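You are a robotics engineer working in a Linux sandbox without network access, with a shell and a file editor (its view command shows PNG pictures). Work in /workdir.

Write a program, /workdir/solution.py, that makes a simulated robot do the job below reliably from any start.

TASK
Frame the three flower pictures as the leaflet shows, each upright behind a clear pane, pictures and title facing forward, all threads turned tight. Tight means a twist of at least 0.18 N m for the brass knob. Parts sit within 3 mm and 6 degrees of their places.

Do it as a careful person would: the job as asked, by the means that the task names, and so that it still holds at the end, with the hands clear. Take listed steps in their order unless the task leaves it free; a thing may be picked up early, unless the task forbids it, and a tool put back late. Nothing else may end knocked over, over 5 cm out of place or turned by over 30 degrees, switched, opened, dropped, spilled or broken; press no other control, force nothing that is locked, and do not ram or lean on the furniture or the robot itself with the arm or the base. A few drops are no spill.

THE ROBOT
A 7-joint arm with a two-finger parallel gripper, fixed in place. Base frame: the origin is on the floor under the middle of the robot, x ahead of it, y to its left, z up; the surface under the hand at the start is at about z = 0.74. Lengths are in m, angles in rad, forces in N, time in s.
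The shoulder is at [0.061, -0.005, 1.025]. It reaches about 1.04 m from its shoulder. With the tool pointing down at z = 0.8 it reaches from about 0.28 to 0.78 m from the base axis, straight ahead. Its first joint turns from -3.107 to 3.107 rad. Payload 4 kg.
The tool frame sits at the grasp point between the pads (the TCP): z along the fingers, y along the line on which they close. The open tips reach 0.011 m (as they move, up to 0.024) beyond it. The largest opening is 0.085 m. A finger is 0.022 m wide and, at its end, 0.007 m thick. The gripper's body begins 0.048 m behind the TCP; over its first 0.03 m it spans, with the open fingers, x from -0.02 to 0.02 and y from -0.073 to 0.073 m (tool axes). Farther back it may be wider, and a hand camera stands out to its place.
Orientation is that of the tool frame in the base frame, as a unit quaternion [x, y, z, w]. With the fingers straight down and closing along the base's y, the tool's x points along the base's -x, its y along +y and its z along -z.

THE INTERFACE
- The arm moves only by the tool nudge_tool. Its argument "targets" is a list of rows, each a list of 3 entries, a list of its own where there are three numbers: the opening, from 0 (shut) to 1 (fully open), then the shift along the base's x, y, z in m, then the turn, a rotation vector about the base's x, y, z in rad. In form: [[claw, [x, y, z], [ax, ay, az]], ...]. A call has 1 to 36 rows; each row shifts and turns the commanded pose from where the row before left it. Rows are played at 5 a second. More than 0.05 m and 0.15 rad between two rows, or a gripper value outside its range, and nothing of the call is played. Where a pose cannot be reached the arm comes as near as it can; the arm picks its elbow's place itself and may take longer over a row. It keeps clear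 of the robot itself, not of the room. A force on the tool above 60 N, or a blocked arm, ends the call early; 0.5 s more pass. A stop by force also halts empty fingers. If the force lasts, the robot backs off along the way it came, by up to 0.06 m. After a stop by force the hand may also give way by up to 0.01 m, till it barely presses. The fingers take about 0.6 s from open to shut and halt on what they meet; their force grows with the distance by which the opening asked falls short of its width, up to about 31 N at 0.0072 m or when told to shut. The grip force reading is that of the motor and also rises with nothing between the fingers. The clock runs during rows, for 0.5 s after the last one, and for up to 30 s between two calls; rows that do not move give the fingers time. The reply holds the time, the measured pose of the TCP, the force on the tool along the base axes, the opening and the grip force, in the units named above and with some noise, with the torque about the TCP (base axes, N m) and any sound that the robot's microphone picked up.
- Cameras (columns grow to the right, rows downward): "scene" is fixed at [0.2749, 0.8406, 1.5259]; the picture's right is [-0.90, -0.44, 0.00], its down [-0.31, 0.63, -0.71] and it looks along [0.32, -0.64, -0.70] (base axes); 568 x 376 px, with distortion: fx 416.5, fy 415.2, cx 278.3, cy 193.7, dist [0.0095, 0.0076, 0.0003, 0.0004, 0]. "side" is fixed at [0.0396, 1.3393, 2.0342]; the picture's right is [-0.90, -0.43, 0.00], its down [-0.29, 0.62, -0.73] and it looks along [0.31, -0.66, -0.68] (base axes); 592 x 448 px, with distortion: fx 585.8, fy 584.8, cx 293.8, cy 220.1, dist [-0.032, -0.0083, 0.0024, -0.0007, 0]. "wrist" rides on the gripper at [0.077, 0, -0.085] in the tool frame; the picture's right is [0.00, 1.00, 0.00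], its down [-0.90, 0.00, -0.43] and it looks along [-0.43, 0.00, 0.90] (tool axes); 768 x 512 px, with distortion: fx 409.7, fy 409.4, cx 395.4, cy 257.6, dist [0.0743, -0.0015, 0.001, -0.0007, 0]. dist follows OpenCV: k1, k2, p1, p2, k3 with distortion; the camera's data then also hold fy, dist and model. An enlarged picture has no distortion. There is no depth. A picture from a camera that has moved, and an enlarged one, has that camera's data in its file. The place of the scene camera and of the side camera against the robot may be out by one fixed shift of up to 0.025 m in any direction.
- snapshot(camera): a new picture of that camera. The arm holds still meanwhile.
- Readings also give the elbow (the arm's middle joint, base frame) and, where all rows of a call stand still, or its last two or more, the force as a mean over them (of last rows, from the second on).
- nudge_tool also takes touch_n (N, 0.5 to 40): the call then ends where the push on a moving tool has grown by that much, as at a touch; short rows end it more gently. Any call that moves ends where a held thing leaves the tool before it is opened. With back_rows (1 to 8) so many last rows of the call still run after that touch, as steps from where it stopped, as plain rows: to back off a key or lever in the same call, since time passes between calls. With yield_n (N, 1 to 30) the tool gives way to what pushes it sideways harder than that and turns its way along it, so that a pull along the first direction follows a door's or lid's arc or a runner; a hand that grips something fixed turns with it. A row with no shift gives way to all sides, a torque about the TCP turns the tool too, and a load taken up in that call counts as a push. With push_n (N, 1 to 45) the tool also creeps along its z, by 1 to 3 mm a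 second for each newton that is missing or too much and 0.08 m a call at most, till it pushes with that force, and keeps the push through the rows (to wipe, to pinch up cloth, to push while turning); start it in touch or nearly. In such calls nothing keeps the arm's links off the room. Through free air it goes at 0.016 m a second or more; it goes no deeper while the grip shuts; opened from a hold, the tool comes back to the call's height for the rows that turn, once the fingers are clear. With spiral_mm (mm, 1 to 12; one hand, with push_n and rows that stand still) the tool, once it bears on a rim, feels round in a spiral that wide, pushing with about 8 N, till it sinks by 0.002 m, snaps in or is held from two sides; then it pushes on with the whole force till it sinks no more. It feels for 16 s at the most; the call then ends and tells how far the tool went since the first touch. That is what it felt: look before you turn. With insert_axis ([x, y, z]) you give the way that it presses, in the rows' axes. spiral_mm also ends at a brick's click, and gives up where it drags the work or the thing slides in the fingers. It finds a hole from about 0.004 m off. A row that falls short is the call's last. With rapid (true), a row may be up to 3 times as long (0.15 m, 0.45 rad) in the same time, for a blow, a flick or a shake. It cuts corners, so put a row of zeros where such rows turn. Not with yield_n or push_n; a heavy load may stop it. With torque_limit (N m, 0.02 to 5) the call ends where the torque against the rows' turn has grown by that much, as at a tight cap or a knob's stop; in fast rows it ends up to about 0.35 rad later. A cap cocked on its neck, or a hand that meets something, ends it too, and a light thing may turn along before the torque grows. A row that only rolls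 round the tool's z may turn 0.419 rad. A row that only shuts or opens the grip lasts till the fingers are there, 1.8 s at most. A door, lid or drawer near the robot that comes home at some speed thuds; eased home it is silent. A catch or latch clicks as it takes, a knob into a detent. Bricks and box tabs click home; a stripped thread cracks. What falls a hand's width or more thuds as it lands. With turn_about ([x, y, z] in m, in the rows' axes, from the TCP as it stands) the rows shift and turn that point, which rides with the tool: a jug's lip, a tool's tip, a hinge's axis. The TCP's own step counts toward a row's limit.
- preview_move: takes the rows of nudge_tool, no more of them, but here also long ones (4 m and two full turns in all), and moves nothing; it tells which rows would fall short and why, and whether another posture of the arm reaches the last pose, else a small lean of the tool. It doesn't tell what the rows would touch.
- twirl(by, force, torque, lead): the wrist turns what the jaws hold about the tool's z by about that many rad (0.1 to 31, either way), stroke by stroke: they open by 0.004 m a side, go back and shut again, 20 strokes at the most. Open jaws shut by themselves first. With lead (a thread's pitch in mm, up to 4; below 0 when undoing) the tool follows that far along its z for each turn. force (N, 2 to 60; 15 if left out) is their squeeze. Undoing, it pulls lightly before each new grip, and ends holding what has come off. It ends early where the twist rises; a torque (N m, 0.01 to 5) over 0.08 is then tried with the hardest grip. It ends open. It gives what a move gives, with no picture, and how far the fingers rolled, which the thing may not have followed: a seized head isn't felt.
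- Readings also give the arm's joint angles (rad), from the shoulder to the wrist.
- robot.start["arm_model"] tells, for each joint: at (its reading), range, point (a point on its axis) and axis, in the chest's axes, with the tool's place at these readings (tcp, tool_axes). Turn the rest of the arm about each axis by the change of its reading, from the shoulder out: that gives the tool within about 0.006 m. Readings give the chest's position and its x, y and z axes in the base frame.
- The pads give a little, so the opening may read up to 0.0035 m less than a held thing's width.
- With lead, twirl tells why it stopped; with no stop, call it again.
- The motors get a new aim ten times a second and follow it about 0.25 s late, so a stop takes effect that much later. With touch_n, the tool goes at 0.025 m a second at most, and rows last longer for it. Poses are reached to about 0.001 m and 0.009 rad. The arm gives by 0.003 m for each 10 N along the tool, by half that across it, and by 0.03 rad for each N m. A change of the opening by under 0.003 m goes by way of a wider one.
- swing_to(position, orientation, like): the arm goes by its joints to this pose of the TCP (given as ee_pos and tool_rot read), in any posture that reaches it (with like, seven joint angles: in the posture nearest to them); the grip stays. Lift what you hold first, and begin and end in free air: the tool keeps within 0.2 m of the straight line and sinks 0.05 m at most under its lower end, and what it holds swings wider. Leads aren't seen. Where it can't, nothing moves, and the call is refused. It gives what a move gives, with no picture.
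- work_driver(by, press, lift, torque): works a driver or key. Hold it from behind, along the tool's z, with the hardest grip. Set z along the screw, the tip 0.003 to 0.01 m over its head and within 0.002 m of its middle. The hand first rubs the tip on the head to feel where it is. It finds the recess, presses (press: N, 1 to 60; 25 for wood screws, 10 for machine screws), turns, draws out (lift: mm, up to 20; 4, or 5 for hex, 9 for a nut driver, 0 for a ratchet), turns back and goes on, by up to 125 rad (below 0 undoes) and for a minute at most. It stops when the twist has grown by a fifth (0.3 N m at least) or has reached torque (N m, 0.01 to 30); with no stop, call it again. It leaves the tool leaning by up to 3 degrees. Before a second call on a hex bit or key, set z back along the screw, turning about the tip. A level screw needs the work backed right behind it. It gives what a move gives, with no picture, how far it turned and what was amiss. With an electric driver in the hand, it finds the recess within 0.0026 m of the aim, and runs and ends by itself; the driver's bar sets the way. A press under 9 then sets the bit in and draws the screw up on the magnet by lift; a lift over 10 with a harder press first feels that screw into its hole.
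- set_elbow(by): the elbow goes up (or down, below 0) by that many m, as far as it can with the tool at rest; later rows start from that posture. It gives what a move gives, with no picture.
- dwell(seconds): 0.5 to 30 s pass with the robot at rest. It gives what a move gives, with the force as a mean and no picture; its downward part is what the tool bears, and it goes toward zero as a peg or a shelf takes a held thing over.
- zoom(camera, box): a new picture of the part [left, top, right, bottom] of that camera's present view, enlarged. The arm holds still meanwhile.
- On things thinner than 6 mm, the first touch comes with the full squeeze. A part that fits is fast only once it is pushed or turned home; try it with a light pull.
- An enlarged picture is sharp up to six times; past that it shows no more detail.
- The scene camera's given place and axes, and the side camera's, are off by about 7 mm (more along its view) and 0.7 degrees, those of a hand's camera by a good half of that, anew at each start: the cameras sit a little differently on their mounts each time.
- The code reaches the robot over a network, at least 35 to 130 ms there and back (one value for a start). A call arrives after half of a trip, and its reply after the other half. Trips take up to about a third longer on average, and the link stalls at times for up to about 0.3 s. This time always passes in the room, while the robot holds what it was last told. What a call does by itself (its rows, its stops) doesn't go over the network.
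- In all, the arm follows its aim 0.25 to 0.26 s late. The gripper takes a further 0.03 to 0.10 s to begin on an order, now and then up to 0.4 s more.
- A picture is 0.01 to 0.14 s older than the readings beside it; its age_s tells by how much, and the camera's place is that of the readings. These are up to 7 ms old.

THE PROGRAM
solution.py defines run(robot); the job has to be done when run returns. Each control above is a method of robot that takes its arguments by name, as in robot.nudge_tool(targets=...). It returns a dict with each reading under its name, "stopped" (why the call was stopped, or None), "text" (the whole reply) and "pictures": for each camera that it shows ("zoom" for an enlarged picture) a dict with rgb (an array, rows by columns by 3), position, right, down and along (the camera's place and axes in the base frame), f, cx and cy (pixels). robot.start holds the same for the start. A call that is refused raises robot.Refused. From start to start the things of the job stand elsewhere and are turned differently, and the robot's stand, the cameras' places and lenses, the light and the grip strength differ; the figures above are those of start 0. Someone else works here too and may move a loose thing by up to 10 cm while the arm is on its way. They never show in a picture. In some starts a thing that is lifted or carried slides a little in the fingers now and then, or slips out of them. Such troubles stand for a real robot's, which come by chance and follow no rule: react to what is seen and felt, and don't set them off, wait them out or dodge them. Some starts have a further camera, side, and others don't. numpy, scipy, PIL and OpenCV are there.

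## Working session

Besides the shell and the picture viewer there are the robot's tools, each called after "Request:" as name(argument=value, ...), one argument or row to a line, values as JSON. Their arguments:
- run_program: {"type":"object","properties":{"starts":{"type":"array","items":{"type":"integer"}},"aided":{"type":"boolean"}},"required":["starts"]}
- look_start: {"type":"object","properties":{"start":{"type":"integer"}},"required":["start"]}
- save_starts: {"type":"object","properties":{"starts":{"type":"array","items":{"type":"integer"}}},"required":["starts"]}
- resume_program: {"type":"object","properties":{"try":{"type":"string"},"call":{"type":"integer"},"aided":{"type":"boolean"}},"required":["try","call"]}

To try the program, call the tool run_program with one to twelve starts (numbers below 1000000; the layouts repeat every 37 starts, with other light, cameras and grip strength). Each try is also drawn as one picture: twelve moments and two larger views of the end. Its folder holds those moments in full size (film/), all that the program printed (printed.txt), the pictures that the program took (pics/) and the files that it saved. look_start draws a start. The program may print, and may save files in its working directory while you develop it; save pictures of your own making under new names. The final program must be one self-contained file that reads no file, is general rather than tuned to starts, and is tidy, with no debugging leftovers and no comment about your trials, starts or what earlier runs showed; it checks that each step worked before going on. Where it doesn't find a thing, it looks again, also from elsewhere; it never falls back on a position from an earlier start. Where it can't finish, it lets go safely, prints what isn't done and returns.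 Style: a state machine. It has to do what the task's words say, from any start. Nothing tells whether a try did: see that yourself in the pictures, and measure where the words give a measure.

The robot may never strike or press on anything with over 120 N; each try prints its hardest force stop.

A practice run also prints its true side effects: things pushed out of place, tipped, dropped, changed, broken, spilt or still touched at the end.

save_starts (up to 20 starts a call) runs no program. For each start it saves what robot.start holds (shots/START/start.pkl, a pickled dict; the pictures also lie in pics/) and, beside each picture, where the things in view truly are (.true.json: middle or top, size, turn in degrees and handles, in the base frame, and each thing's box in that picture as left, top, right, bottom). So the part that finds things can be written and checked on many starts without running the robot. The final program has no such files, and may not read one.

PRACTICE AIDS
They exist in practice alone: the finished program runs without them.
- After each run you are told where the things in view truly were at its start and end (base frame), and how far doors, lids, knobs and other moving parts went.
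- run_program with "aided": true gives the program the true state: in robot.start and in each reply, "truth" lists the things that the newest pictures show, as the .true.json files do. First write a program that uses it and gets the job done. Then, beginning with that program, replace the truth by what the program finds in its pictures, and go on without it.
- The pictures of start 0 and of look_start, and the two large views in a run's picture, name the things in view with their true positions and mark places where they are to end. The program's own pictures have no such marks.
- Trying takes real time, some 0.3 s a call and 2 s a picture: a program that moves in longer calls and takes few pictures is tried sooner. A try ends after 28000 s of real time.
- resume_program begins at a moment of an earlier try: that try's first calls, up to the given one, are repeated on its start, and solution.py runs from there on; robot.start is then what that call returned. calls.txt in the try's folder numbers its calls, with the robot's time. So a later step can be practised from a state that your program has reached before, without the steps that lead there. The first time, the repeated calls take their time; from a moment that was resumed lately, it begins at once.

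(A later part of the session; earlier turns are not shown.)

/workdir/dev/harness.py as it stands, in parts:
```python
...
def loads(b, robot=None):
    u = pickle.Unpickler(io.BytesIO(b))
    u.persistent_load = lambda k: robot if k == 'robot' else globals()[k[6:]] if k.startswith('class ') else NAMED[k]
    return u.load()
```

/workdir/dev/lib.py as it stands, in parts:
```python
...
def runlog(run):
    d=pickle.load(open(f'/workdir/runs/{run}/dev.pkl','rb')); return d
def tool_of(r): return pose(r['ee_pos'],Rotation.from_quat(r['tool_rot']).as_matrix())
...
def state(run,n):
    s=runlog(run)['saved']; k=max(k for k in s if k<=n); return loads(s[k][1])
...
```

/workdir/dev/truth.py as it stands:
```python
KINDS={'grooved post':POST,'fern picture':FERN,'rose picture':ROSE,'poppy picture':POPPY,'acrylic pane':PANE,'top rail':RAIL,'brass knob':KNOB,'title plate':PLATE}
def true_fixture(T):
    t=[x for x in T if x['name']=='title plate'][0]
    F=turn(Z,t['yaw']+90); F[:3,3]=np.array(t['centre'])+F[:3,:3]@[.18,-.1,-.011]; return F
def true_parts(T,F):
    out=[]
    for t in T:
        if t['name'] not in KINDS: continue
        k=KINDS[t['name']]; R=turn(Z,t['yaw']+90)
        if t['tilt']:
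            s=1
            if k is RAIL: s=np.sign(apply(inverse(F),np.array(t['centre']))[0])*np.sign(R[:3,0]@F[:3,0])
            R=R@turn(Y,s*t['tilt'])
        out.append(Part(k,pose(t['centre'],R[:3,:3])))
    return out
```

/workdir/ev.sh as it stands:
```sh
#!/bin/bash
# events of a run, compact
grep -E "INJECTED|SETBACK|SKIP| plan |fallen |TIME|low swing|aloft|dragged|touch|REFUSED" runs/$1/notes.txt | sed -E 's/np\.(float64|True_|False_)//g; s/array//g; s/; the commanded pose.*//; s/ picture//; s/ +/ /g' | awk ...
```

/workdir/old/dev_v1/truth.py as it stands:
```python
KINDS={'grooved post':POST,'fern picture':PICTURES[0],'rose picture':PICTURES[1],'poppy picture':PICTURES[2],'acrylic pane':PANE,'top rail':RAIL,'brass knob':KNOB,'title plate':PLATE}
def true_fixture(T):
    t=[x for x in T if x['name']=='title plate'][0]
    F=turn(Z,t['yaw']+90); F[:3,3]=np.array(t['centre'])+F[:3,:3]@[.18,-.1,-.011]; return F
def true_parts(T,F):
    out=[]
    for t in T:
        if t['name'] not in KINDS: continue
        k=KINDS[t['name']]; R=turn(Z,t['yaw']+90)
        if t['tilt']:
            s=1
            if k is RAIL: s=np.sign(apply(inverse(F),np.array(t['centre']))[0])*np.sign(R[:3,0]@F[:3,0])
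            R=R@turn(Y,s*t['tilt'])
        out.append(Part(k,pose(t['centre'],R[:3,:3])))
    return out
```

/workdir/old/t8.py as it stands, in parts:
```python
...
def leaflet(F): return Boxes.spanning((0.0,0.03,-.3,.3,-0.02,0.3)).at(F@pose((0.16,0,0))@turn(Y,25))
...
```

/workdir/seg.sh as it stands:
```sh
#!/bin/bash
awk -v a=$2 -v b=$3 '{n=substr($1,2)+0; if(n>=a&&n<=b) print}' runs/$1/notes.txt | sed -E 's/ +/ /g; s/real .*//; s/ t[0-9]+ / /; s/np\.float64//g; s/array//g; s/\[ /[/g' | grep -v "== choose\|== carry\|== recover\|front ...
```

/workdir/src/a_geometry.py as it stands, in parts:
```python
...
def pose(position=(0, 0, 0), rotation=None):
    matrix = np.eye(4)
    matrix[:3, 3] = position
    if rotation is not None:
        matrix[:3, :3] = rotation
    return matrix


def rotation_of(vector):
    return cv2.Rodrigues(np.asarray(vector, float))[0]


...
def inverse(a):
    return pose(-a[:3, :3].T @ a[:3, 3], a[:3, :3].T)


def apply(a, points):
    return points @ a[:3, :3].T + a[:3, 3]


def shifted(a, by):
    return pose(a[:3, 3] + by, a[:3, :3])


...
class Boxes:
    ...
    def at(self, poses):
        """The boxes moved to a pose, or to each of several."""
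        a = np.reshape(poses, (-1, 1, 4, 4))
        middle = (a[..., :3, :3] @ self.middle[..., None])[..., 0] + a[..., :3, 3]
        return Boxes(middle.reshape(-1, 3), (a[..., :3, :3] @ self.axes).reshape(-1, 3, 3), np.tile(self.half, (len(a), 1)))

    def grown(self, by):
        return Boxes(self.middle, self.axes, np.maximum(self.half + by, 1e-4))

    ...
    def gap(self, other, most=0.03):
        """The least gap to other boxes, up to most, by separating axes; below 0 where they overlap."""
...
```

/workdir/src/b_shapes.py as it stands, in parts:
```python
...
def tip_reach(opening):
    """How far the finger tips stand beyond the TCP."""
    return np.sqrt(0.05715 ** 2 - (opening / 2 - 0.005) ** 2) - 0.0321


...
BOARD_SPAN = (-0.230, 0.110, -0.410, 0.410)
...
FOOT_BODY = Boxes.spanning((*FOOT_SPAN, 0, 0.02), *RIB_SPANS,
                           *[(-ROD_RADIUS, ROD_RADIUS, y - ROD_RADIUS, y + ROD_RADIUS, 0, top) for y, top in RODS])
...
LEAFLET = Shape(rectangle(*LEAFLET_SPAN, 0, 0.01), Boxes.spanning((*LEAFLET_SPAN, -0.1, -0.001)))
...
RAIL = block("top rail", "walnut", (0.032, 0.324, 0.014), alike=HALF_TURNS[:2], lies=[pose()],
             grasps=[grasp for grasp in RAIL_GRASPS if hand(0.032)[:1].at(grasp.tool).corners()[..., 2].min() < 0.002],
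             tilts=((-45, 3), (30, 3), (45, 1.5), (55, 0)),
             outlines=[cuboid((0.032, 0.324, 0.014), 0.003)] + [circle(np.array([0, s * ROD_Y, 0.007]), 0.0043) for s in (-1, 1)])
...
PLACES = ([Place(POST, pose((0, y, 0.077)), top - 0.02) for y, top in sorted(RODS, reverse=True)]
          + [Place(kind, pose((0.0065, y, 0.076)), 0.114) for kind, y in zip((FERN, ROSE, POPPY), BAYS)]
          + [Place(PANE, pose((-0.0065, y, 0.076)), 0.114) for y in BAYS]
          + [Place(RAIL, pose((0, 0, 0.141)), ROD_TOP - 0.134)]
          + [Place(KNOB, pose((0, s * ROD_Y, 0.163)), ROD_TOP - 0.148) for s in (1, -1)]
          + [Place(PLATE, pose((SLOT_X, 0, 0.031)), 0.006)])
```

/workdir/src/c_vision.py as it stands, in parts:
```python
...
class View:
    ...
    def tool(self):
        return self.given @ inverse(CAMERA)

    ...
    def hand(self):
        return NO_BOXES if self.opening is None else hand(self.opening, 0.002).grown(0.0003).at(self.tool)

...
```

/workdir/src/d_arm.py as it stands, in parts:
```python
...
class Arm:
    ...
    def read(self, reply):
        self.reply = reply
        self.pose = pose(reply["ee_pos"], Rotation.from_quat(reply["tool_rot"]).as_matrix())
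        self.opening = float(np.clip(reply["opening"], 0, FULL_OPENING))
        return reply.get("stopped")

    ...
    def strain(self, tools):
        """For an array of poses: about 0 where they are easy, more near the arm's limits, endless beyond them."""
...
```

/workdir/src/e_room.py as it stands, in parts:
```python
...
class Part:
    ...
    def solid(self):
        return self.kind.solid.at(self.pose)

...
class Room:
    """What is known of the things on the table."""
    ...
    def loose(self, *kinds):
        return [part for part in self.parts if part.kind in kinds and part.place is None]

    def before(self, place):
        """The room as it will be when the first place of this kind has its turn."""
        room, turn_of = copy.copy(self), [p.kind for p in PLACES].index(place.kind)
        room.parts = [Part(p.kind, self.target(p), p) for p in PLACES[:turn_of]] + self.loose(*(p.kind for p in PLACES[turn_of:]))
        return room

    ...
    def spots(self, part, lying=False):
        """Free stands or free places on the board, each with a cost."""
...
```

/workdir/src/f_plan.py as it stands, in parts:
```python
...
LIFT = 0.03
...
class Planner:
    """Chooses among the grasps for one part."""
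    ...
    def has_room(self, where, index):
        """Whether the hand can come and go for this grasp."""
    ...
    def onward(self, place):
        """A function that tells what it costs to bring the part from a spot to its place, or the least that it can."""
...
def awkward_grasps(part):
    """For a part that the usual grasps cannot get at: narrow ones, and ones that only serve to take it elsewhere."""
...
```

```bash
cd /workdir && ./seg.sh 028_start53 243 304 170; echo; ./seg.sh 028_start53 495 509 170;  ./seg.sh 028_start53 529 544 170; ./seg.sh 028_start53 631 655 200; sed -n 640,656p runs/028_start53/calls.txt | cut -c1-200
```

```text
#243 dragged [-44.4 -0.0 -5.0 | 1 -13 2] [2.6, -0.3, 4.8] None
#244 not found: top rail
#250 found top rail 0.940 [0.126 0.029 -0.005]
#250 plan post [-0.153 -0.369 0.014] to [0. 0.144 0.077] tilt 75 cost 1.100 fall 0.000 0.016
#253 seen 0.803 [0.2 -0.9 -0.0 | -0 -0 7]
#259 gripped 0.022 44.200 [0.4 -0.3 -0.8 | -3 -1 4] [0.2, -0.2, -0.4]
#267 REFUSED swing_to it found no way there; nothing moved
#266 low swing False 11 [1.148 0.786 0. 1.815 -1.341 -1.13 0.546] [0.904 0.262 0.487 2.028 -0.183 0.162 -0.148]
#269 held 1 0.895 end [-0.8 0.2 -0.8 | 1 24 -0] 0.022
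#271 over [1. -0.8 143.5] [-0. 8. -3.] [-0.3, -0.1, -0.9] [-0.02, 0.02, 0.0]
#272 over [-0.2 0.8 141.2] [-2. 8. -1.] [-0.2, 0.5, -0.9] [0.03, 0.08, -0.04]
#273 lower 0.130 False [-0.1 0.7 129.2] [-0. 8. -3.] [0.3, -0.3, -1.1] [0.01, -0.01, -0.02]
#274 lower 0.007 False [-0.1 0.2 6.4] [-0. 8. -3.] [0.3, 1.4, -0.7] [0.0, 0.02, 0.0]
#275 lower -0.003 True [-0.8 0.1 1.3] [1. 2. -2.] [0.5, 1.0, 1.2] [0.0, -0.02, 0.0]
#278 put 0.193 [-0.0 0.2 -1.2 | -1 -0 -3] foot 0.200 [-0.5 0.7 0.0 | -0 0 -11] 0.002
#278 SETBACK in verify the post is not where it was put
#280 == check_foot 
#288 check foot 0.203 [-0.9 34.6 -0.0 | -0 0 -125]
#288 SETBACK in check_foot the foot is not where it was
#288 == check_foot 
#294 check foot 0.879 [-7.4 -36.1 -0.0 | -0 0 -108]
#294 not found: post
#300 placed? post 0.290 [-0.3 0.1 0.2 | 2 5 -13]
#300 found post 0.910 [-0.005 0.205 0.014]
#300 plan post [-0.153 -0.26 0.014] to [0.008 0.107 0.077] tilt 80 cost 1.200 fall 0.000 0.016
#303 other? 0.544 0.677 [2.3 -2.5 -3.0 | 1571 3 -3]
#303 seen 0.544 [-2.3 -0.0 0.0 | -0 0 0]
#303 SETBACK in approach the post is not where it was
#304 placed? post 0.000 [0.0 -0.0 0.0 | 0 0 0]
#304 weak post 0.670 [-0.153 -0.262 0.011]
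#304 weak post 0.490 [-0.161 -0.257 0.011]
#304 not found: post

#495 put 0.624 [-0.4 -0.3 -0.7 | 1 -1 -3] foot 0.751 [-0.0 -0.2 0.0 | -0 0 -0] 0.000
#495 plan fern picture [-0.07 0.34 0.056] to [0.009 0.059 0.076] tilt 60 cost 0.384 fall 0.048 0.016
#499 seen 0.987 [-0.5 -0.3 0.1 | 0 1 0]
#505 gripped 0.081 43.800 [0.5 0.5 -1.6 | 1 -1 1] [0.2, -0.4, 1.1]
#508 SOUND heard: thud
#508 SETBACK in carry the arm was stopped in row 16: the held thing left the tool; the commanded pose is now the measured one
#509 not found: fern picture
#529 placed? fern picture 0.360 [-0.7 -0.0 11.3 | 0 -2 11]
#529 fallen fern picture [(1, 1.13, 0, ([-0.092, 0.266, 0.01 ]), ([-0.98, -0.21, 0.02])), (1, 1.12, 0, ([-0.092, 0.266, 0.01 ]), ([-0.98, -0.22, 0.01]))]
#529 plan fern picture [-0.092 0.266 0.01 ] to [-0.149 -0.302 0.002] tilt -80 cost 13.453 fall 0.000 0.006
#532 seen 0.843 [0.1 -0.1 -0.1 | 0 -0 -1]
#537 pressed [1.0 0.2 3.3 | -0 0 -1] [0.6, 0.4, 0.1]
#539 gripped 0.081 43.900 [1.2 -0.3 1.8 | 1 1 1] [-0.9, -2.6, 2.5]
#543 SETBACK in carry the arm was stopped in row 5: the held thing left the tool; the commanded pose is now the measured one
#631 placed? fern picture 0.470 [0.1 -0.2 59.2 | -1 -7 16]
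#631 fallen fern picture [(1, 1.13, 0, ([-0.102, 0.264, 0.009]), ([0.98, -0.19, -0. ])), (0, 0.47, 0, ([-0.003, 0.06 , 0.075]), ([-0.02, -0.02, 1. ]))]
#631 plan fern picture [-0.102 0.264 0.009] to [-0.15 -0.152 0.051] tilt 70 cost 7.687 fall 0.000 0.006
#635 seen 0.986 [0.0 0.1 0.1 | 0 -1 2]
#640 pressed [0.1 0.8 3.5 | 4 5 1] [-0.1, 0.5, 1.5]
#642 gripped 0.081 44.400 [-0.1 1.1 2.2 | 6 1 3] [-1.4, -2.4, 3.6]
#653 SOUND heard: thud, thud
#653 SETBACK in carry the arm was stopped while it swung round
#654 not found: fern picture
#655 PREVIEW would fall short: row 29, 30, 31, 32, 33, 34, 35, 36 (row 29: the arm would meet the robot's body; short by 0.006 m and 0.052 rad; no clear posture reaches the last pose from here; it doe
640 1610.1 s nudge_tool
641 1612.0 s nudge_tool
642 1613.0 s nudge_tool
643 1614.7 s nudge_tool
644 1617.5 s nudge_tool
645 1620.1 s swing_to
646 1621.5 s swing_to
647 1623.1 s swing_to
648 1625.0 s swing_to
649 1627.2 s swing_to
650 1629.8 s swing_to
651 1632.1 s swing_to
652 1634.5 s swing_to
653 1636.3 s swing_to
654 1636.4 s snapshot
655 1636.9 s preview_move
656 1637.3 s preview_move
```

```bash
cd /workdir && cat > t87.py <<'EOF'
exec(open('dev/lib.py').read())
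run='028_start53'; d=runlog(run); S=state(run,36); r=S['room']; arm=S['arm']; B=inverse(r.board); foot=FOOT_BODY.at(r.foot)
print('leaflet',r.leaflet[:3,3],np.degrees(np.arctan2(-r.leaflet[0,1],r.leaflet[1,1])))
prev=None
for n,name,kw,rep in d['log']:
    if 'ee_pos' not in rep or name in('preview_move','snapshot'): continue
    T=tool_of(rep)
    if prev is not None and 30<n<275 and name=='nudge_tool':
        P=prev.copy(); g=1
        for c,s,a in kw['targets']:
            P=pose(P[:3,3]+s,rotation_of(a)@P[:3,:3]); g=min(g,hand(round(c*.085,3)).at(P).gap(foot))
        if g<.014: print(n,len(kw['targets']),'gap',round(g*1e3,1),apply(B,prev[:3,3]),apply(B,T[:3,3]),rep['wrist_force'],rep['stopped'])
    if 643<n<655 or 505<n<509 or 539<n<544: print(n,name,T[:3,3],apply(B,T[:3,3]),T[:3,2],T[:3,1],rep['opening'],rep['stopped'])
    prev=T
EOF
python t87.py
```

```text
leaflet [ 0.177  0.068 -0.005] 5.877491844850447
42 8 gap 13.9 [0.115 0.026 0.041] [0.094 0.026 0.037] [0.2, 0.8, 3.3] None
43 5 gap 7.6 [0.094 0.026 0.037] [0.085 0.026 0.033] [0.1, -0.9, 0.4] None
67 7 gap 4.5 [0.093 0.024 0.026] [0.077 0.025 0.026] [4.4, -0.7, 4.7] None
68 4 gap 11.6 [0.077 0.025 0.026] [0.072 0.026 0.071] [0.4, -0.9, 0.3] None
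81 7 gap 2.5 [0.091 0.024 0.026] [0.075 0.024 0.026] [4.9, -1.6, 4.8] None
82 4 gap 8.6 [0.075 0.024 0.026] [0.07  0.026 0.072] [-0.2, 0.8, 0.4] None
95 7 gap 2.8 [0.091 0.023 0.026] [0.075 0.023 0.026] [3.4, -0.9, 4.7] None
96 4 gap 8.7 [0.075 0.023 0.026] [0.072 0.025 0.072] [0.1, -0.2, 0.1] None
109 7 gap 3.7 [0.091 0.023 0.026] [0.074 0.025 0.026] [3.6, -1.6, 5.2] None
110 4 gap 9.3 [0.074 0.025 0.026] [0.069 0.026 0.073] [-0.4, 0.6, 0.3] None
112 24 gap 11.4 [0.069 0.026 0.073] [-0.069 -0.185  0.175] [-0.5, 0.3, -0.2] None
124 7 gap 3.4 [0.091 0.025 0.027] [0.074 0.026 0.027] [3.8, -0.6, 4.9] None
125 4 gap 9.6 [0.074 0.026 0.027] [0.07  0.028 0.072] [0.7, 0.9, -0.3] None
143 10 gap 13.9 [0.118 0.024 0.028] [0.091 0.024 0.026] [5.4, -0.4, 4.9] None
144 7 gap 1.3 [0.091 0.024 0.026] [0.072 0.024 0.026] [3.7, -0.1, 3.9] None
145 4 gap 6.8 [0.072 0.024 0.026] [0.069 0.025 0.071] [0.5, 0.3, 1.3] None
147 19 gap 11.3 [0.069 0.025 0.071] [-0.039 -0.048  0.282] [-0.6, 0.8, 0.0] None
158 7 gap 2.2 [0.091 0.023 0.026] [0.074 0.024 0.026] [3.8, -0.2, 5.2] None
159 4 gap 8.4 [0.074 0.024 0.026] [0.07  0.025 0.072] [-0.2, -0.9, -0.4] None
161 25 gap -4.3 [0.07  0.025 0.072] [-0.054  0.06   0.277] [-0.3, 0.2, 0.7] None
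172 7 gap 2.2 [0.091 0.024 0.026] [0.074 0.024 0.026] [4.1, -1.1, 3.9] None
173 4 gap 8.2 [0.074 0.024 0.026] [0.069 0.026 0.072] [0.4, -0.5, -0.5] None
175 17 gap 14.0 [0.069 0.026 0.072] [-0.025 -0.006  0.285] [-0.8, -0.4, -1.3] None
186 7 gap 2.3 [0.091 0.024 0.026] [0.073 0.025 0.026] [3.6, 0.1, 4.4] None
187 4 gap 7.9 [0.073 0.025 0.026] [0.068 0.025 0.073] [-0.4, -0.2, 0.1] None
189 30 gap -18.1 [0.068 0.025 0.073] [-0.048 -0.182  0.187] [-0.1, -0.6, -1.1] None
200 10 gap 13.8 [0.117 0.025 0.028] [0.089 0.025 0.026] [3.0, -1.1, 3.8] None
201 7 gap 1.3 [0.089 0.025 0.026] [0.074 0.024 0.026] [4.7, -0.3, 5.3] None
202 4 gap 8.2 [0.074 0.024 0.026] [0.069 0.025 0.072] [-0.6, -0.6, 0.1] None
215 7 gap 2.9 [0.091 0.025 0.026] [0.074 0.025 0.026] [5.0, -0.8, 4.0] None
216 4 gap 9.5 [0.074 0.025 0.026] [0.07  0.027 0.072] [0.1, 0.0, -0.8] None
229 7 gap 3.7 [0.091 0.025 0.026] [0.076 0.025 0.026] [3.9, -0.2, 5.2] None
230 4 gap 10.4 [0.076 0.025 0.026] [0.074 0.025 0.07 ] [-0.2, 0.2, -0.2] None
232 28 gap -7.1 [0.074 0.025 0.07 ] [-0.182  0.012  0.169] [-0.7, -0.4, -0.1] None
243 7 gap 3.4 [0.093 0.025 0.026] [0.074 0.025 0.026] [2.6, -0.3, 4.8] None
244 4 gap 8.9 [0.074 0.025 0.026] [0.07  0.026 0.072] [-0.1, 1.1, 0.0] None
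274 25 gap -3.6 [-0.018  0.145  0.192] [-0.018  0.144  0.069] [0.3, 1.4, -0.7] None
506 nudge_tool [0.49  0.614 0.894] [-0.075  0.338  0.142] [ 0.864  0.001 -0.504] [-0.001 -1.    -0.003] 0.0808 None
508 nudge_tool [0.554 0.444 1.033] [-0.011  0.169  0.281] [ 0.894  0.011 -0.448] [ 0.052 -0.996  0.079] 0.0003 stopped in row 16: the held thing left the tool; the commanded pose is now the measured one
540 nudge_tool [0.472 0.539 0.779] [-0.093  0.263  0.027] [ 0.146  0.214 -0.966] [ 0.06  -0.977 -0.207] 0.0812 None
541 nudge_tool [0.472 0.539 0.81 ] [-0.093  0.264  0.058] [ 0.146  0.215 -0.966] [ 0.06  -0.976 -0.209] 0.0812 None
543 nudge_tool [0.464 0.496 0.857] [-0.101  0.221  0.105] [ 0.151  0.211 -0.966] [ 0.084 -0.976 -0.201] 0.0002 stopped in row 5: the held thing left the tool; the commanded pose is now the measured one
644 nudge_tool [0.416 0.538 0.808] [-0.149  0.263  0.056] [ 0.346  0.172 -0.923] [0.017 0.982 0.189] 0.0808 None
645 swing_to [0.422 0.516 0.839] [-0.143  0.24   0.087] [ 0.321  0.127 -0.939] [0.138 0.974 0.179] 0.0808 None
646 swing_to [0.43  0.452 0.845] [-0.135  0.177  0.093] [ 0.245  0.007 -0.97 ] [0.449 0.886 0.12 ] 0.0808 None
647 swing_to [0.425 0.36  0.841] [-0.14   0.085  0.089] [ 0.088 -0.148 -0.985] [ 0.829  0.56  -0.01 ] 0.0808 None
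648 swing_to [0.393 0.258 0.839] [-0.172 -0.017  0.087] [-0.163 -0.278 -0.947] [ 0.987 -0.058 -0.153] 0.0808 None
649 swing_to [0.335 0.174 0.853] [-0.23  -0.101  0.101] [-0.474 -0.289 -0.832] [ 0.679 -0.721 -0.137] 0.0808 None
650 swing_to [0.27  0.129 0.884] [-0.295 -0.146  0.132] [-0.756 -0.134 -0.641] [ 0.037 -0.986  0.163] 0.0808 None
651 swing_to [0.225 0.125 0.923] [-0.34  -0.15   0.171] [-0.895  0.164 -0.416] [-0.41  -0.67   0.619] 0.0808 None
652 swing_to [0.222 0.144 0.958] [-0.343 -0.131  0.206] [-0.836  0.511 -0.197] [-0.293 -0.113  0.949] 0.0808 None
653 swing_to [0.243 0.156 0.971] [-0.322 -0.119  0.219] [-0.691  0.717 -0.088] [0.031 0.151 0.988] 0.0 the held thing left the tool; the commanded pose is now the measured one
```

```bash
cd /workdir && for r in 022_start16 023_start16 024_start16; do echo $r; grep -E "top rail|dragged|touch " runs/$r/notes.txt | grep -v "weak\|not found\|inspect" | sed -E 's/ +/ /g' | cut -c1-130 | head -22; done; ls runs | grep start15; grep -E "top rail|dragged|touch " runs/021_start15/notes.txt | grep -v "weak\|not found\|inspect" | sed -E 's/ +/ /g' | cut -c1-130 | head; ./ev.sh 028_start69 0 9999 130 | grep -v "plan pane\|plan fern\|plan rose\|plan poppy\|low swing"; ./ev.sh 028_start60 0 9999 130 | grep "SETBACK\|knob"; ./ev.sh 028_start57 | grep SETBACK;  ./ev.sh 028_start67 | grep SETBACK
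```

```text
022_start16
#27 t61 found top rail 0.810 [0.12 0.026 0.003]
#380 t742 plan top rail [0.12 0.026 0.003] to [-0.202 -0.222 0.007] tilt inf cost 11.293 fall 0.000 0.006
023_start16
#28 t62 found top rail 0.820 [0.12 0.026 0.002]
#36 t94 ERR top rail [-0.1 0.4 -2.2]
024_start16
#28 t71 found top rail 0.820 [0.12 0.026 0.002]
#36 t112 plan DRAG top rail [0.12 0.026 0.002] [-0.03 0. -0. ] [ 0.342 0. -0.94 ]
#41 t133 touch [1.0 -0.5 4.0 | 4 1 -1]
#43 t137 dragged [-30.1 -0.2 -2.8 | -2 1 -2] [0.2, -0.3, -0.1] None
#50 t147 found top rail 0.830 [0.12 0.027 0.003]
#50 t147 plan DRAG top rail [0.12 0.027 0.003] [-0.03 0. -0. ] [ 0.342 0. -0.94 ]
#55 t166 touch [-0.9 1.0 4.3 | -4 -3 -3]
#57 t170 dragged [-28.7 0.7 -10.4 | -4 -7 -3] [1.8, -0.8, 3.1] None
#64 t183 found top rail 0.740 [0.124 0.027 0.001]
#64 t183 plan top rail [0.124 0.027 0.001] to [-0.128 0.011 0.007] tilt inf cost 10.747 fall 0.000 0.006
#401 t850 plan top rail [-0.128 0.011 0.007] to [0. 0. 0.141] tilt 55 cost 0.400 fall 0.000 0.016
013_start15
020_start15
021_start15
#35 t95 found top rail 0.780 [-0.237 0.045 0.005]
#39 t130 plan knob [-0.254 -0.449 0.003] to [-0.174 -0.108 0.012] tilt inf cost 5.245 fall 0.000 0.024
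#269 t614 SETBACK in approach the rose is not where it was
#371 t779 plan top rail [-0.105 0. 0.007] to [-0.125 -0.026 0.007] tilt -15 cost 1.967 fall 0.000 0.016
#390 t807 plan top rail [-0.125 -0.026 0.007] to [0. 0. 0.141] tilt 55 cost 0.400 fall 0.000 0.016
#411 t838 plan knob [-0.25 -0.333 0.003] to [-0. 0.144 0.163] tilt 10 cost 0.300 fall 0.000 0.016
#497 t998 plan knob [-0.179 -0.107 0.012] to [-0. -0.144 0.163] tilt -10 cost 0.874 fall 0.000 0.016
#500 t1005 SETBACK in approach the knob is not where it was
#538 t1100 plan knob [-0.18 -0.107 0.012] to [-0.104 -0.339 0.015] tilt 65 cost 1.500 fall 0.000 0.016
#543 t1120 SETBACK in approach the knob is not where it was
#581 t1220 plan knob [-0.18 -0.104 0.015] to [-0.194 -0.084 0.012] tilt inf cost 5.044 fall 0.000 0.024
#592 t1252 SETBACK in grasp the fingers missed the knob
#630 t1336 plan knob [-0.173 -0.106 0.012] to [-0.194 -0.084 0.015] tilt -30 cost 1.500 fall 0.000 0.016
#651 t1372 SETBACK in verify the knob is not where it was put
#659 t1395 plan knob [-0.19 -0.089 0.015] to [-0. -0.144 0.163] tilt 0 cost 0.000 fall 0.000 0.016
#755 t1569 plan title plate [-0.18 0.101 0.011] to [-0.038 0. 0.031] tilt 50 cost 1.320 fall 0.000 0.016
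#379 t792 plan knob [-0.244 0.074 0.003] to [0. 0.144 0.163] tilt 0 cost 0.000 fall 0.000 0.016
#545 t1049 plan knob [-0.241 -0.041 0.003] to [ 0. -0.144 0.163] tilt 0 cost 0.465 fall 0.000 0.016
#698 t1284 SETBACK in verify the knob is not where it was put
#543 t1086 SETBACK in carry the arm was stopped in row 31: the held thing left the tool
#294 t616 SETBACK in verify the pane is not where it was put
```

```bash
cd /workdir && ./seg.sh 028_start69 39 75 130 | grep -v "standing"; echo ...; ./seg.sh 028_start69 497 662 130 | grep -v "standing\|not found" | head -70; ./seg.sh 028_start60 690 712 130;  ./seg.sh 028_start67 288 310 130
```

```text
#39 found knob 0.810 [-0.254 -0.449 0.003]
#39 plan knob [-0.254 -0.449 0.003] to [-0.174 -0.108 0.012] tilt inf cost 5.245 fall 0.000 0.024
#42 other? 0.680 0.680 [0.0 -0.0 0.0 | 0 -0 0]
#42 seen 0.680 [1.1 1.7 0.0 | 0 -0 0]
#48 gripped 0.015 27.000 [0.2 -0.7 -0.1 | 4 2 0] [-0.5, -0.9, 0.7]
#52 held 1 0.670 end [0.1 -0.0 0.6 | 3 5 -0] 0.015
#54 held 2 0.697 end [0.1 -0.0 0.6 | 2 3 -0] 0.015
#54 held? 0.745 [-0.2 0.1 3.3 | -122 -211 0]
#56 over [-1.1 0.5 4.8] [3. 3. -2.] [-0.5, -0.1, -0.6] [-0.03, -0.04, 0.04]
#57 lower -0.003 True [1.1 -0.3 0.2] [4. 2. -2.] [-0.6, 0.4, -0.1] [0.03, 0.0, -0.02]
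#59 not found: knob
#66 weak knob 0.540 [-0.179 -0.107 0.012]
#66 weak knob 0.520 [-0.18 -0.102 0.015]
#66 weak knob 0.540 [-0.181 -0.108 0.012]
#66 weak knob 0.520 [-0.18 -0.105 0.012]
#66 weak knob 0.500 [-0.179 -0.104 0.015]
#66 weak knob 0.490 [-0.179 -0.108 0.012]
#66 weak knob 0.400 [-0.176 -0.104 0.012]
#66 weak knob 0.410 [-0.179 -0.109 0.012]
#66 not found: knob
#72 weak knob 0.580 [-0.179 -0.107 0.012]
#72 weak knob 0.540 [-0.178 -0.109 0.012]
#72 weak knob 0.530 [-0.181 -0.108 0.012]
#72 weak knob 0.550 [-0.18 -0.11 0.015]
#72 weak knob 0.490 [-0.181 -0.108 0.012]
#72 weak knob 0.460 [-0.176 -0.108 0.012]
#72 weak knob 0.410 [-0.179 -0.109 0.012]
#72 not found: knob
...
#497 put 0.781 [-0.1 0.1 0.5 | -0 -0 0] foot 0.698 [-0.4 0.4 -0.0 | 0 0 -1] 0.001
#497 plan knob [-0.179 -0.107 0.012] to [-0. -0.144 0.163] tilt -10 cost 0.874 fall 0.000 0.016
#500 other? 0.543 0.543 [0.0 -0.0 0.0 | 0 -0 0]
#500 seen 0.543 [-0.3 -0.1 -0.0 | -0 0 -4]
#500 SETBACK in approach the knob is not where it was
#501 weak knob 0.500 [-0.18 -0.102 0.015]
#501 weak knob 0.450 [-0.181 -0.109 0.012]
#501 weak knob 0.380 [-0.18 -0.099 0.015]
#507 weak knob 0.540 [-0.178 -0.108 0.012]
#507 weak knob 0.500 [-0.177 -0.104 0.012]
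#507 weak knob 0.450 [-0.183 -0.107 0.012]
#507 weak knob 0.460 [-0.178 -0.107 0.015]
#507 weak knob 0.530 [-0.18 -0.11 0.012]
#507 weak knob 0.430 [-0.18 -0.109 0.012]
#507 weak knob 0.430 [-0.181 -0.109 0.012]
#507 weak knob 0.480 [-0.179 -0.108 0.012]
#513 weak knob 0.610 [-0.18 -0.107 0.012]
#513 weak knob 0.640 [-0.18 -0.107 0.012]
#513 weak knob 0.490 [-0.176 -0.107 0.012]
#513 weak knob 0.480 [-0.18 -0.11 0.012]
#513 weak knob 0.510 [-0.179 -0.108 0.012]
#513 weak knob 0.410 [-0.181 -0.11 0.012]
#519 weak knob 0.600 [-0.18 -0.107 0.012]
#519 weak knob 0.550 [-0.179 -0.107 0.012]
#519 weak knob 0.480 [-0.18 -0.11 0.012]
#519 weak knob 0.490 [-0.179 -0.108 0.012]
#519 weak knob 0.440 [-0.178 -0.107 0.015]
#519 weak knob 0.480 [-0.18 -0.108 0.015]
#519 weak knob 0.460 [-0.176 -0.108 0.012]
#526 weak knob 0.610 [-0.18 -0.107 0.012]
#526 weak knob 0.620 [-0.18 -0.107 0.012]
#526 weak knob 0.570 [-0.18 -0.106 0.015]
#526 weak knob 0.440 [-0.177 -0.108 0.012]
#526 weak knob 0.470 [-0.18 -0.11 0.015]
#526 weak knob 0.530 [-0.179 -0.107 0.012]
#526 weak knob 0.490 [-0.18 -0.109 0.012]
#532 weak knob 0.580 [-0.18 -0.107 0.012]
#532 weak knob 0.540 [-0.18 -0.106 0.015]
#532 weak knob 0.620 [-0.18 -0.107 0.012]
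#532 weak knob 0.470 [-0.18 -0.107 0.012]
#532 weak knob 0.480 [-0.18 -0.106 0.015]
#532 weak knob 0.520 [-0.179 -0.107 0.012]
#532 weak knob 0.480 [-0.18 -0.108 0.012]
#532 weak knob 0.480 [-0.18 -0.109 0.012]
#532 weak knob 0.450 [-0.18 -0.11 0.012]
#538 found knob 0.610 [-0.18 -0.107 0.012]
#538 plan knob [-0.18 -0.107 0.012] to [-0.104 -0.339 0.015] tilt 65 cost 1.500 fall 0.000 0.016
#543 other? 0.475 0.475 [-0.0 0.0 0.0 | -0 0 0]
#543 seen 0.475 [0.1 -0.4 0.0 | 0 0 -1]
#543 SETBACK in approach the knob is not where it was
#544 weak knob 0.530 [-0.18 -0.105 0.015]
#544 weak knob 0.440 [-0.182 -0.108 0.012]
#544 weak knob 0.420 [-0.18 -0.11 0.012]
#550 weak knob 0.530 [-0.18 -0.106 0.015]
#550 weak knob 0.480 [-0.176 -0.108 0.012]
#550 weak knob 0.470 [-0.182 -0.108 0.012]
#550 weak knob 0.480 [-0.178 -0.108 0.012]
#550 weak knob 0.440 [-0.18 -0.109 0.012]
#550 weak knob 0.510 [-0.18 -0.104 0.015]
#550 weak knob 0.420 [-0.18 -0.109 0.012]
#556 weak knob 0.540 [-0.18 -0.105 0.015]
#556 weak knob 0.560 [-0.18 -0.11 0.012]
#556 weak knob 0.530 [-0.182 -0.108 0.012]
#556 weak knob 0.460 [-0.179 -0.109 0.012]
#556 weak knob 0.440 [-0.181 -0.106 0.012]
#556 weak knob 0.410 [-0.18 -0.109 0.012]
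#556 weak knob 0.460 [-0.177 -0.111 0.012]
#556 weak knob 0.480 [-0.18 -0.11 0.012]
#562 weak knob 0.600 [-0.18 -0.105 0.015]
#562 weak knob 0.510 [-0.182 -0.108 0.012]
#693 firm [0.138 0.209 0.209 0.19 0.139 0.157 0.179 0.288 0.339 0.1 0.1 0.2 0.152 0.094 0.191 0.183] 0.268 [0.283 0.576 0.194] [-0
#698 put 0.725 [-0.9 0.2 4.2 | -0 -1 -0] foot 0.315 [-1.1 -0.4 0.0 | 0 -0 -9] 0.002
#698 SETBACK in verify the knob is not where it was put
#699 == check_foot 
#705 check foot 0.665 [-1.2 0.2 -0.0 | 0 -0 -11]
#705 not found: knob
#711 placed? knob 0.760 [0.0 -0.0 0.7 | -0 0 0]
#711 plan title plate [-0.179 0.1 0.011] to [-0.039 0.001 0.031] tilt 35 cost 2.168 fall 0.000 0.016
#289 over [-0.1 -0.6 118.9] [-5. -5. -6.] [-0.6, -0.3, -0.1] [0.02, 0.0, 0.01]
#290 lower 0.106 False [0.3 0.4 106.1] [-5. -5. -4.] [-0.1, -0.7, -0.1] [0.0, -0.02, 0.0]
#291 lower 0.044 False [0.1 0.4 44.7] [1. -1. -4.] [-0.8, -0.6, 0.0] [0.01, 0.01, 0.01]
#294 put 0.626 [-0.1 0.0 0.1 | -0 -3 -2] foot 0.742 [0.4 0.2 0.0 | 0 0 0] 0.000
#294 SETBACK in verify the pane is not where it was put
#294 not found: pane
```

```bash
cd /workdir && for f in $(grep -l "plan DRAG" runs/*/notes.txt | grep -v start53); do echo $f; grep -A12 "plan DRAG" $f | grep -E "DRAG|dragged|found top|found post|fallen" | sed -E 's/np\.(float64|True_|False_)//g; s/array//g; s/ +/ /g; s/ t[0-9]+ / /' | cut -c1-100 | head -9; done | head -70
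```

```text
runs/023_start2/notes.txt
#489 plan DRAG poppy picture [0.039 0.118 0.052] [0.03 0.052 0. ] [ 0.089 0.33 -0.94 ]
#509 fallen poppy picture [((0.53), , ([-0.02 , 0.098, 0.067]), ([ 0.02, 1. , -0.01])), ((0.51), , (
#517 fallen poppy picture [((0.54), , ([-0.019, 0.099, 0.067]), ([0.02, 1. , 0. ])), ((0.44), , ([-0
#556 plan DRAG poppy picture [0.055 0.088 0.041] [ 0.005 -0.03 -0. ] [-0.198 0.74 -0.643]
#580 fallen poppy picture [((0.56), , ([0.167, 0.106, 0.047]), ([-0.48, 0.87, 0.03])), (0.45, False,
#588 fallen poppy picture [(0.45, False, ([-0.034, -0.009, 0.063]), ([ 0.39, 0.92, -0.01])), (0.44, 
#600 plan DRAG poppy picture [0.038 0.118 0.048] [0.028 0.01 0. ] [ 0.242 0.242 -0.94 ]
#605 dragged [28.9 9.9 -18.7 | -1 3 -4] [-0.2, -0.2, 0.8] None
#622 fallen poppy picture [((0.49), , ([0.017, 0.027, 0.118]), ([ 0. , -0.01, 1. ])), ((0.47), , ([0
runs/023_start5/notes.txt
#159 plan DRAG fern picture [-0.017 0.213 0.011] [-0.046 0.039 0. ] [ 0.342 0. -0.94 ]
#164 dragged [-46.8 38.6 -11.9 | 4 -1 3] [0.7, -0.1, 3.6] None
#180 fallen fern picture [((1.11), , ([-0.018, 0.215, 0.012]), ([-0.99, -0.02, 0.13])), (0.74, False
runs/023_start7/notes.txt
#239 plan DRAG fern picture [-0.021 0.242 0.017] [-0.005 0.03 0. ] [ 0.574 0. -0.819]
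#244 dragged [-5.3 29.5 -3.3 | 1 3 -2] [1.2, 0.6, -0.3] None
#261 fallen fern picture [((0.47), , ([-0.034, 0.265, 0.021]), ([-0.99, -0.05, 0.14])), (0.46, False
#515 plan DRAG rose picture [-0.026 0.263 0.016] [-0.015 -0.026 -0. ] [ 0.766 0. -0.643]
#520 dragged [-14.2 -24.4 -2.5 | 1 -10 3] [0.9, 0.7, 4.4] None
#537 fallen rose picture [(0.83, False, ([-0.041, 0.239, 0.017]), ([-0.94, -0.35, 0.01])), (0.23, Fa
#537 plan DRAG rose picture [-0.041 0.239 0.017] [0.015 0.026 0. ] [ 0.766 0. -0.643]
#542 dragged [15.5 25.0 -3.7 | -2 -1 -5] [-0.6, -1.7, 4.5] None
#559 fallen rose picture [(0.86, False, ([-0.024, 0.263, 0.016]), ([ 0.94, -0.34, -0. ])), ((0.77), 
runs/024_start16/notes.txt
#36 plan DRAG top rail [0.12 0.026 0.002] [-0.03 0. -0. ] [ 0.342 0. -0.94 ]
#43 dragged [-30.1 -0.2 -2.8 | -2 1 -2] [0.2, -0.3, -0.1] None
#50 found top rail 0.830 [0.12 0.027 0.003]
#50 plan DRAG top rail [0.12 0.027 0.003] [-0.03 0. -0. ] [ 0.342 0. -0.94 ]
#57 dragged [-28.7 0.7 -10.4 | -4 -7 -3] [1.8, -0.8, 3.1] None
#64 found top rail 0.740 [0.124 0.027 0.001]
runs/024_start19/notes.txt
#37 plan DRAG top rail [-0.249 0.144 -0.005] [-0.01 -0.003 -0. ] [ 0. 0. -1.]
#44 dragged [-10.8 -3.2 -2.2 | 6 2 6] [2.2, 0.4, 4.1] None
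#51 found top rail 0.730 [-0.261 0.141 -0.007]
```

```bash
cd /workdir && cat > t88.py <<'EOF'
exec(open('dev/lib.py').read())
QUIET=1
run='028_start53'
def things(m):
    def f(self,without=None):
        return sum((p.solid for p in self.parts if p is not without), FOOT_BODY.at(self.foot) + LEAFLET.solid.grown(m).at(self.board @ self.leaflet))
    return f
for n in (36,74):
  for m in (.009,.006,.003):
    Room.things=things(m)
    S=state(run,n); r=S['room']; arm=S['arm']; p=r.loose(RAIL)[0]; P0=p.pose.copy()
    for dx in ((0,) if n==36 else (.004,.007,.010,.013,.016)):
        p.pose=shifted(P0,r.board[:3,0]*dx); P=Planner(arm,r,p,(),awkward_grasps(p)); st=P.strain(p.pose,LIFT); t0=time.time()
        ok=sorted((P.costs[i]+st[i],i) for i in np.flatnonzero(np.isfinite(st)) if P.has_room(p.pose,i))
        print(n,m,dx,len(P.grasps),len(ok),[(round(float(c),1),(p.pose@P.tools[i])[:3,2].round(2).tolist(),round(float(P.tools[i][1,3]),2)) for c,i in ok[:2]],f'{time.time()-t0:.1f}s')
  print(np.degrees(np.arccos(P0[2,2])))
EOF
python t88.py
```

```text
36 0.009 0 6760 22 [(6.4, [-0.18, 0.51, -0.84], -0.04), (6.7, [-0.18, 0.51, -0.84], -0.01)] 0.1s
36 0.006 0 6760 36 [(5.9, [-0.18, 0.51, -0.84], -0.01), (6.1, [-0.17, 0.65, -0.74], -0.05)] 0.1s
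36 0.003 0 6760 49 [(5.5, [-0.17, 0.65, -0.74], -0.02), (5.9, [-0.18, 0.51, -0.84], -0.01)] 0.1s
28.797112120288432
74 0.009 0.004 6760 0 [] 0.3s
74 0.009 0.007 6760 0 [] 0.3s
74 0.009 0.01 6760 0 [] 0.4s
74 0.009 0.013 6760 82 [(1.6, [-0.0, 0.17, -0.98], -0.03), (1.7, [-0.0, 0.09, -1.0], -0.03)] 0.4s
74 0.009 0.016 6760 56 [(1.9, [-0.0, 0.09, -1.0], -0.06), (1.9, [-0.0, 0.17, -0.98], -0.06)] 0.4s
74 0.006 0.004 6760 0 [] 0.3s
74 0.006 0.007 6760 0 [] 0.3s
74 0.006 0.01 6760 0 [] 0.4s
74 0.006 0.013 6760 110 [(1.3, [-0.0, 0.17, -0.98], -0.0), (1.4, [-0.0, 0.34, -0.94], -0.01)] 0.4s
74 0.006 0.016 6760 116 [(1.6, [-0.0, 0.17, -0.98], -0.03), (1.8, [-0.0, 0.34, -0.94], -0.04)] 0.4s
74 0.003 0.004 6760 0 [] 0.3s
74 0.003 0.007 6760 0 [] 0.3s
74 0.003 0.01 6760 0 [] 0.4s
74 0.003 0.013 6760 153 [(1.3, [-0.0, 0.17, -0.98], -0.0), (1.4, [-0.0, 0.34, -0.94], -0.01)] 0.4s
74 0.003 0.016 6760 180 [(1.4, [-0.0, 0.17, -0.98], -0.0), (1.4, [-0.0, 0.34, -0.94], -0.01)] 0.4s
0.004021713516875356
```

```bash
cd /workdir && cat > t89.py <<'EOF'
exec(open('dev/lib.py').read())
QUIET=1
run='028_start53'
S=state(run,36); r=S['room']; arm=S['arm']; p=r.loose(RAIL)[0]
P=Planner(arm,r,p,(),awkward_grasps(p)); st=P.strain(p.pose,LIFT)
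ok=np.array([i for i in np.flatnonzero(np.isfinite(st)) if P.has_room(p.pose,i)])
for i in ok[:30:3]: g=P.grasps[i]; print(round(g.cost,1),g.play,g.width,g.tool[:3,2],g.tool[:3,3]+tip_reach(.032)*g.tool[:3,2])
later=Planner(arm,r.before(PLACES[10]),p); on=later.onward(PLACES[10])
for s,e in r.spots(p):
    st2=P.strain(s,LIFT,ok); print(apply(inverse(r.board),s[:3,3]),s[:2,1],np.isfinite(st2).sum(),sum(np.isfinite(c) and P.has_room(s,i) for i,c in zip(ok,st2)),round(on(s,False),1))
EOF
python t89.py
```

```text
7.3 0.006 0.03445592231967099 [ 0.275  0.342 -0.899] [ 0.    -0.065 -0.   ]
6.6 0.011 0.03445592231967099 [ 0.253  0.5   -0.828] [-0.    -0.065  0.001]
6.1 0.006 0.03445592231967099 [ 0.253  0.5   -0.828] [-0.     0.     0.001]
6.8 0.006 0.03445592231967099 [ 0.224  0.643 -0.733] [-0.001 -0.032  0.003]
6.5 0.011 0.03445592231967099 [ 0.275  0.342 -0.899] [ 0.    -0.065 -0.   ]
6.7 0.006 0.03445592231967099 [ 0.253  0.5   -0.828] [-0.    -0.032  0.001]
7.5 0.006 0.03445592231967099 [ 0.224  0.643 -0.733] [-0.001 -0.065  0.003]
7.6 0.006 0.03445592231967099 [ 0.188  0.766 -0.615] [-0.001 -0.065  0.004]
[0.078 0.2   0.007] [-0.  1.] 22 0 inf
[0.064 0.04  0.007] [-0.  1.] 22 0 inf
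[0.085 0.12  0.007] [-0.  1.] 22 0 3.0
[-0.142  0.221  0.007] [ 0. -1.] 0 0 0.4
[-0.045  0.241  0.007] [-0.5   -0.866] 0 0 3.0
[-0.14   0.232  0.007] [ 0. -1.] 0 0 2.1
[0.078 0.03  0.007] [-0.  1.] 22 0 inf
[-0.128  0.011  0.007] [ 0. -1.] 6 0 0.4
```

```bash
cd /workdir && cat > t90.py <<'EOF'
exec(open('dev/lib.py').read())
QUIET=1
out=[]; tot=Counter()
for d in sorted(glob.glob('runs/02[468]*')):
    run=d[5:]; D=runlog(run); sv=D['saved']; ks=sorted(sv)
    for i,k in enumerate(ks[:-1]):
        if sv[k][0]!='carry': continue
        S=loads(sv[k][1]); B=inverse(S['room'].board); P=[S['arm'].pose[:3,3]]
        for n,name,kw,rep in D['log']:
            if k<n<=ks[i+1]:
                if name=='nudge_tool':
                    for c,s,a in kw['targets']: P.append(P[-1]+s)
                elif name=='swing_to': P.append(np.array(rep['ee_pos']))
        L=apply(B,np.array(P)); bey=np.max(np.c_[BOARD_SPAN[::2]-L[:,:2],L[:,:2]-BOARD_SPAN[1::2]],1); ln=np.linalg.norm(np.diff(L,axis=0),axis=1)
        kind=S['transfer'].part.kind.name.split()[-1]; tot[kind,'all']+=ln.sum(); tot[kind,'off']+=ln[bey[1:]>0].sum(); tot[kind,'far']+=ln[bey[1:]>.035].sum()
        if bey[1:].max(initial=0)>.035 and kind!='knob': out.append((run,k)); print(run,k,kind,round(ln.sum(),2),round(bey.max(),3),L[bey.argmax()])
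print({k:round(float(v),1) for k,v in sorted(tot.items())})
pickle.dump(out,open('dev/offtable.pkl','wb'))
EOF
python t90.py
```

```text
024_start16 74 rail 1.26 0.053 [ 0.163 -0.038  0.299]
024_start16 222 post 0.48 0.135 [-0.013 -0.545  0.139]
024_start21 205 post 0.65 0.064 [-0.294 -0.019  0.165]
024_start22 146 post 0.44 0.092 [-0.043 -0.502  0.1  ]
026_start26 126 post 0.5 0.114 [-0.151 -0.524  0.109]
026_start26 168 post 0.43 0.108 [-0.135 -0.518  0.115]
026_start29 157 post 0.36 0.049 [-0.019 -0.459  0.1  ]
026_start31 111 post 0.79 0.036 [-0.138 -0.446  0.225]
026_start33 97 post 0.36 0.068 [-0.1   -0.478  0.132]
026_start33 148 post 0.35 0.035 [-0.089 -0.445  0.135]
028_start53 644 picture 0.62 0.113 [-0.343 -0.131  0.206]
028_start57 541 plate 0.77 0.147 [-0.377  0.075  0.062]
028_start69 150 post 0.43 0.108 [-0.126 -0.518  0.13 ]
{('knob', 'all'): 14.8, ('knob', 'far'): 0.1, ('knob', 'off'): 0.8, ('pane', 'all'): 22.4, ('pane', 'far'): 0.0, ('pane', 'off'): 0.0, ('picture', 'all'): 24.9, ('picture', 'far'): 0.2, ('picture', 'off'): 0.4, ('plate', 'all'): 5.1, ('plate', 'far'): 0.3, ('plate', 'off'): 0.4, ('post', 'all'): 57.5, ('post', 'far'): 1.3, ('post', 'off'): 3.2, ('rail', 'all'): 8.1, ('rail', 'far'): 0.3, ('rail', 'off'): 0.7}
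```

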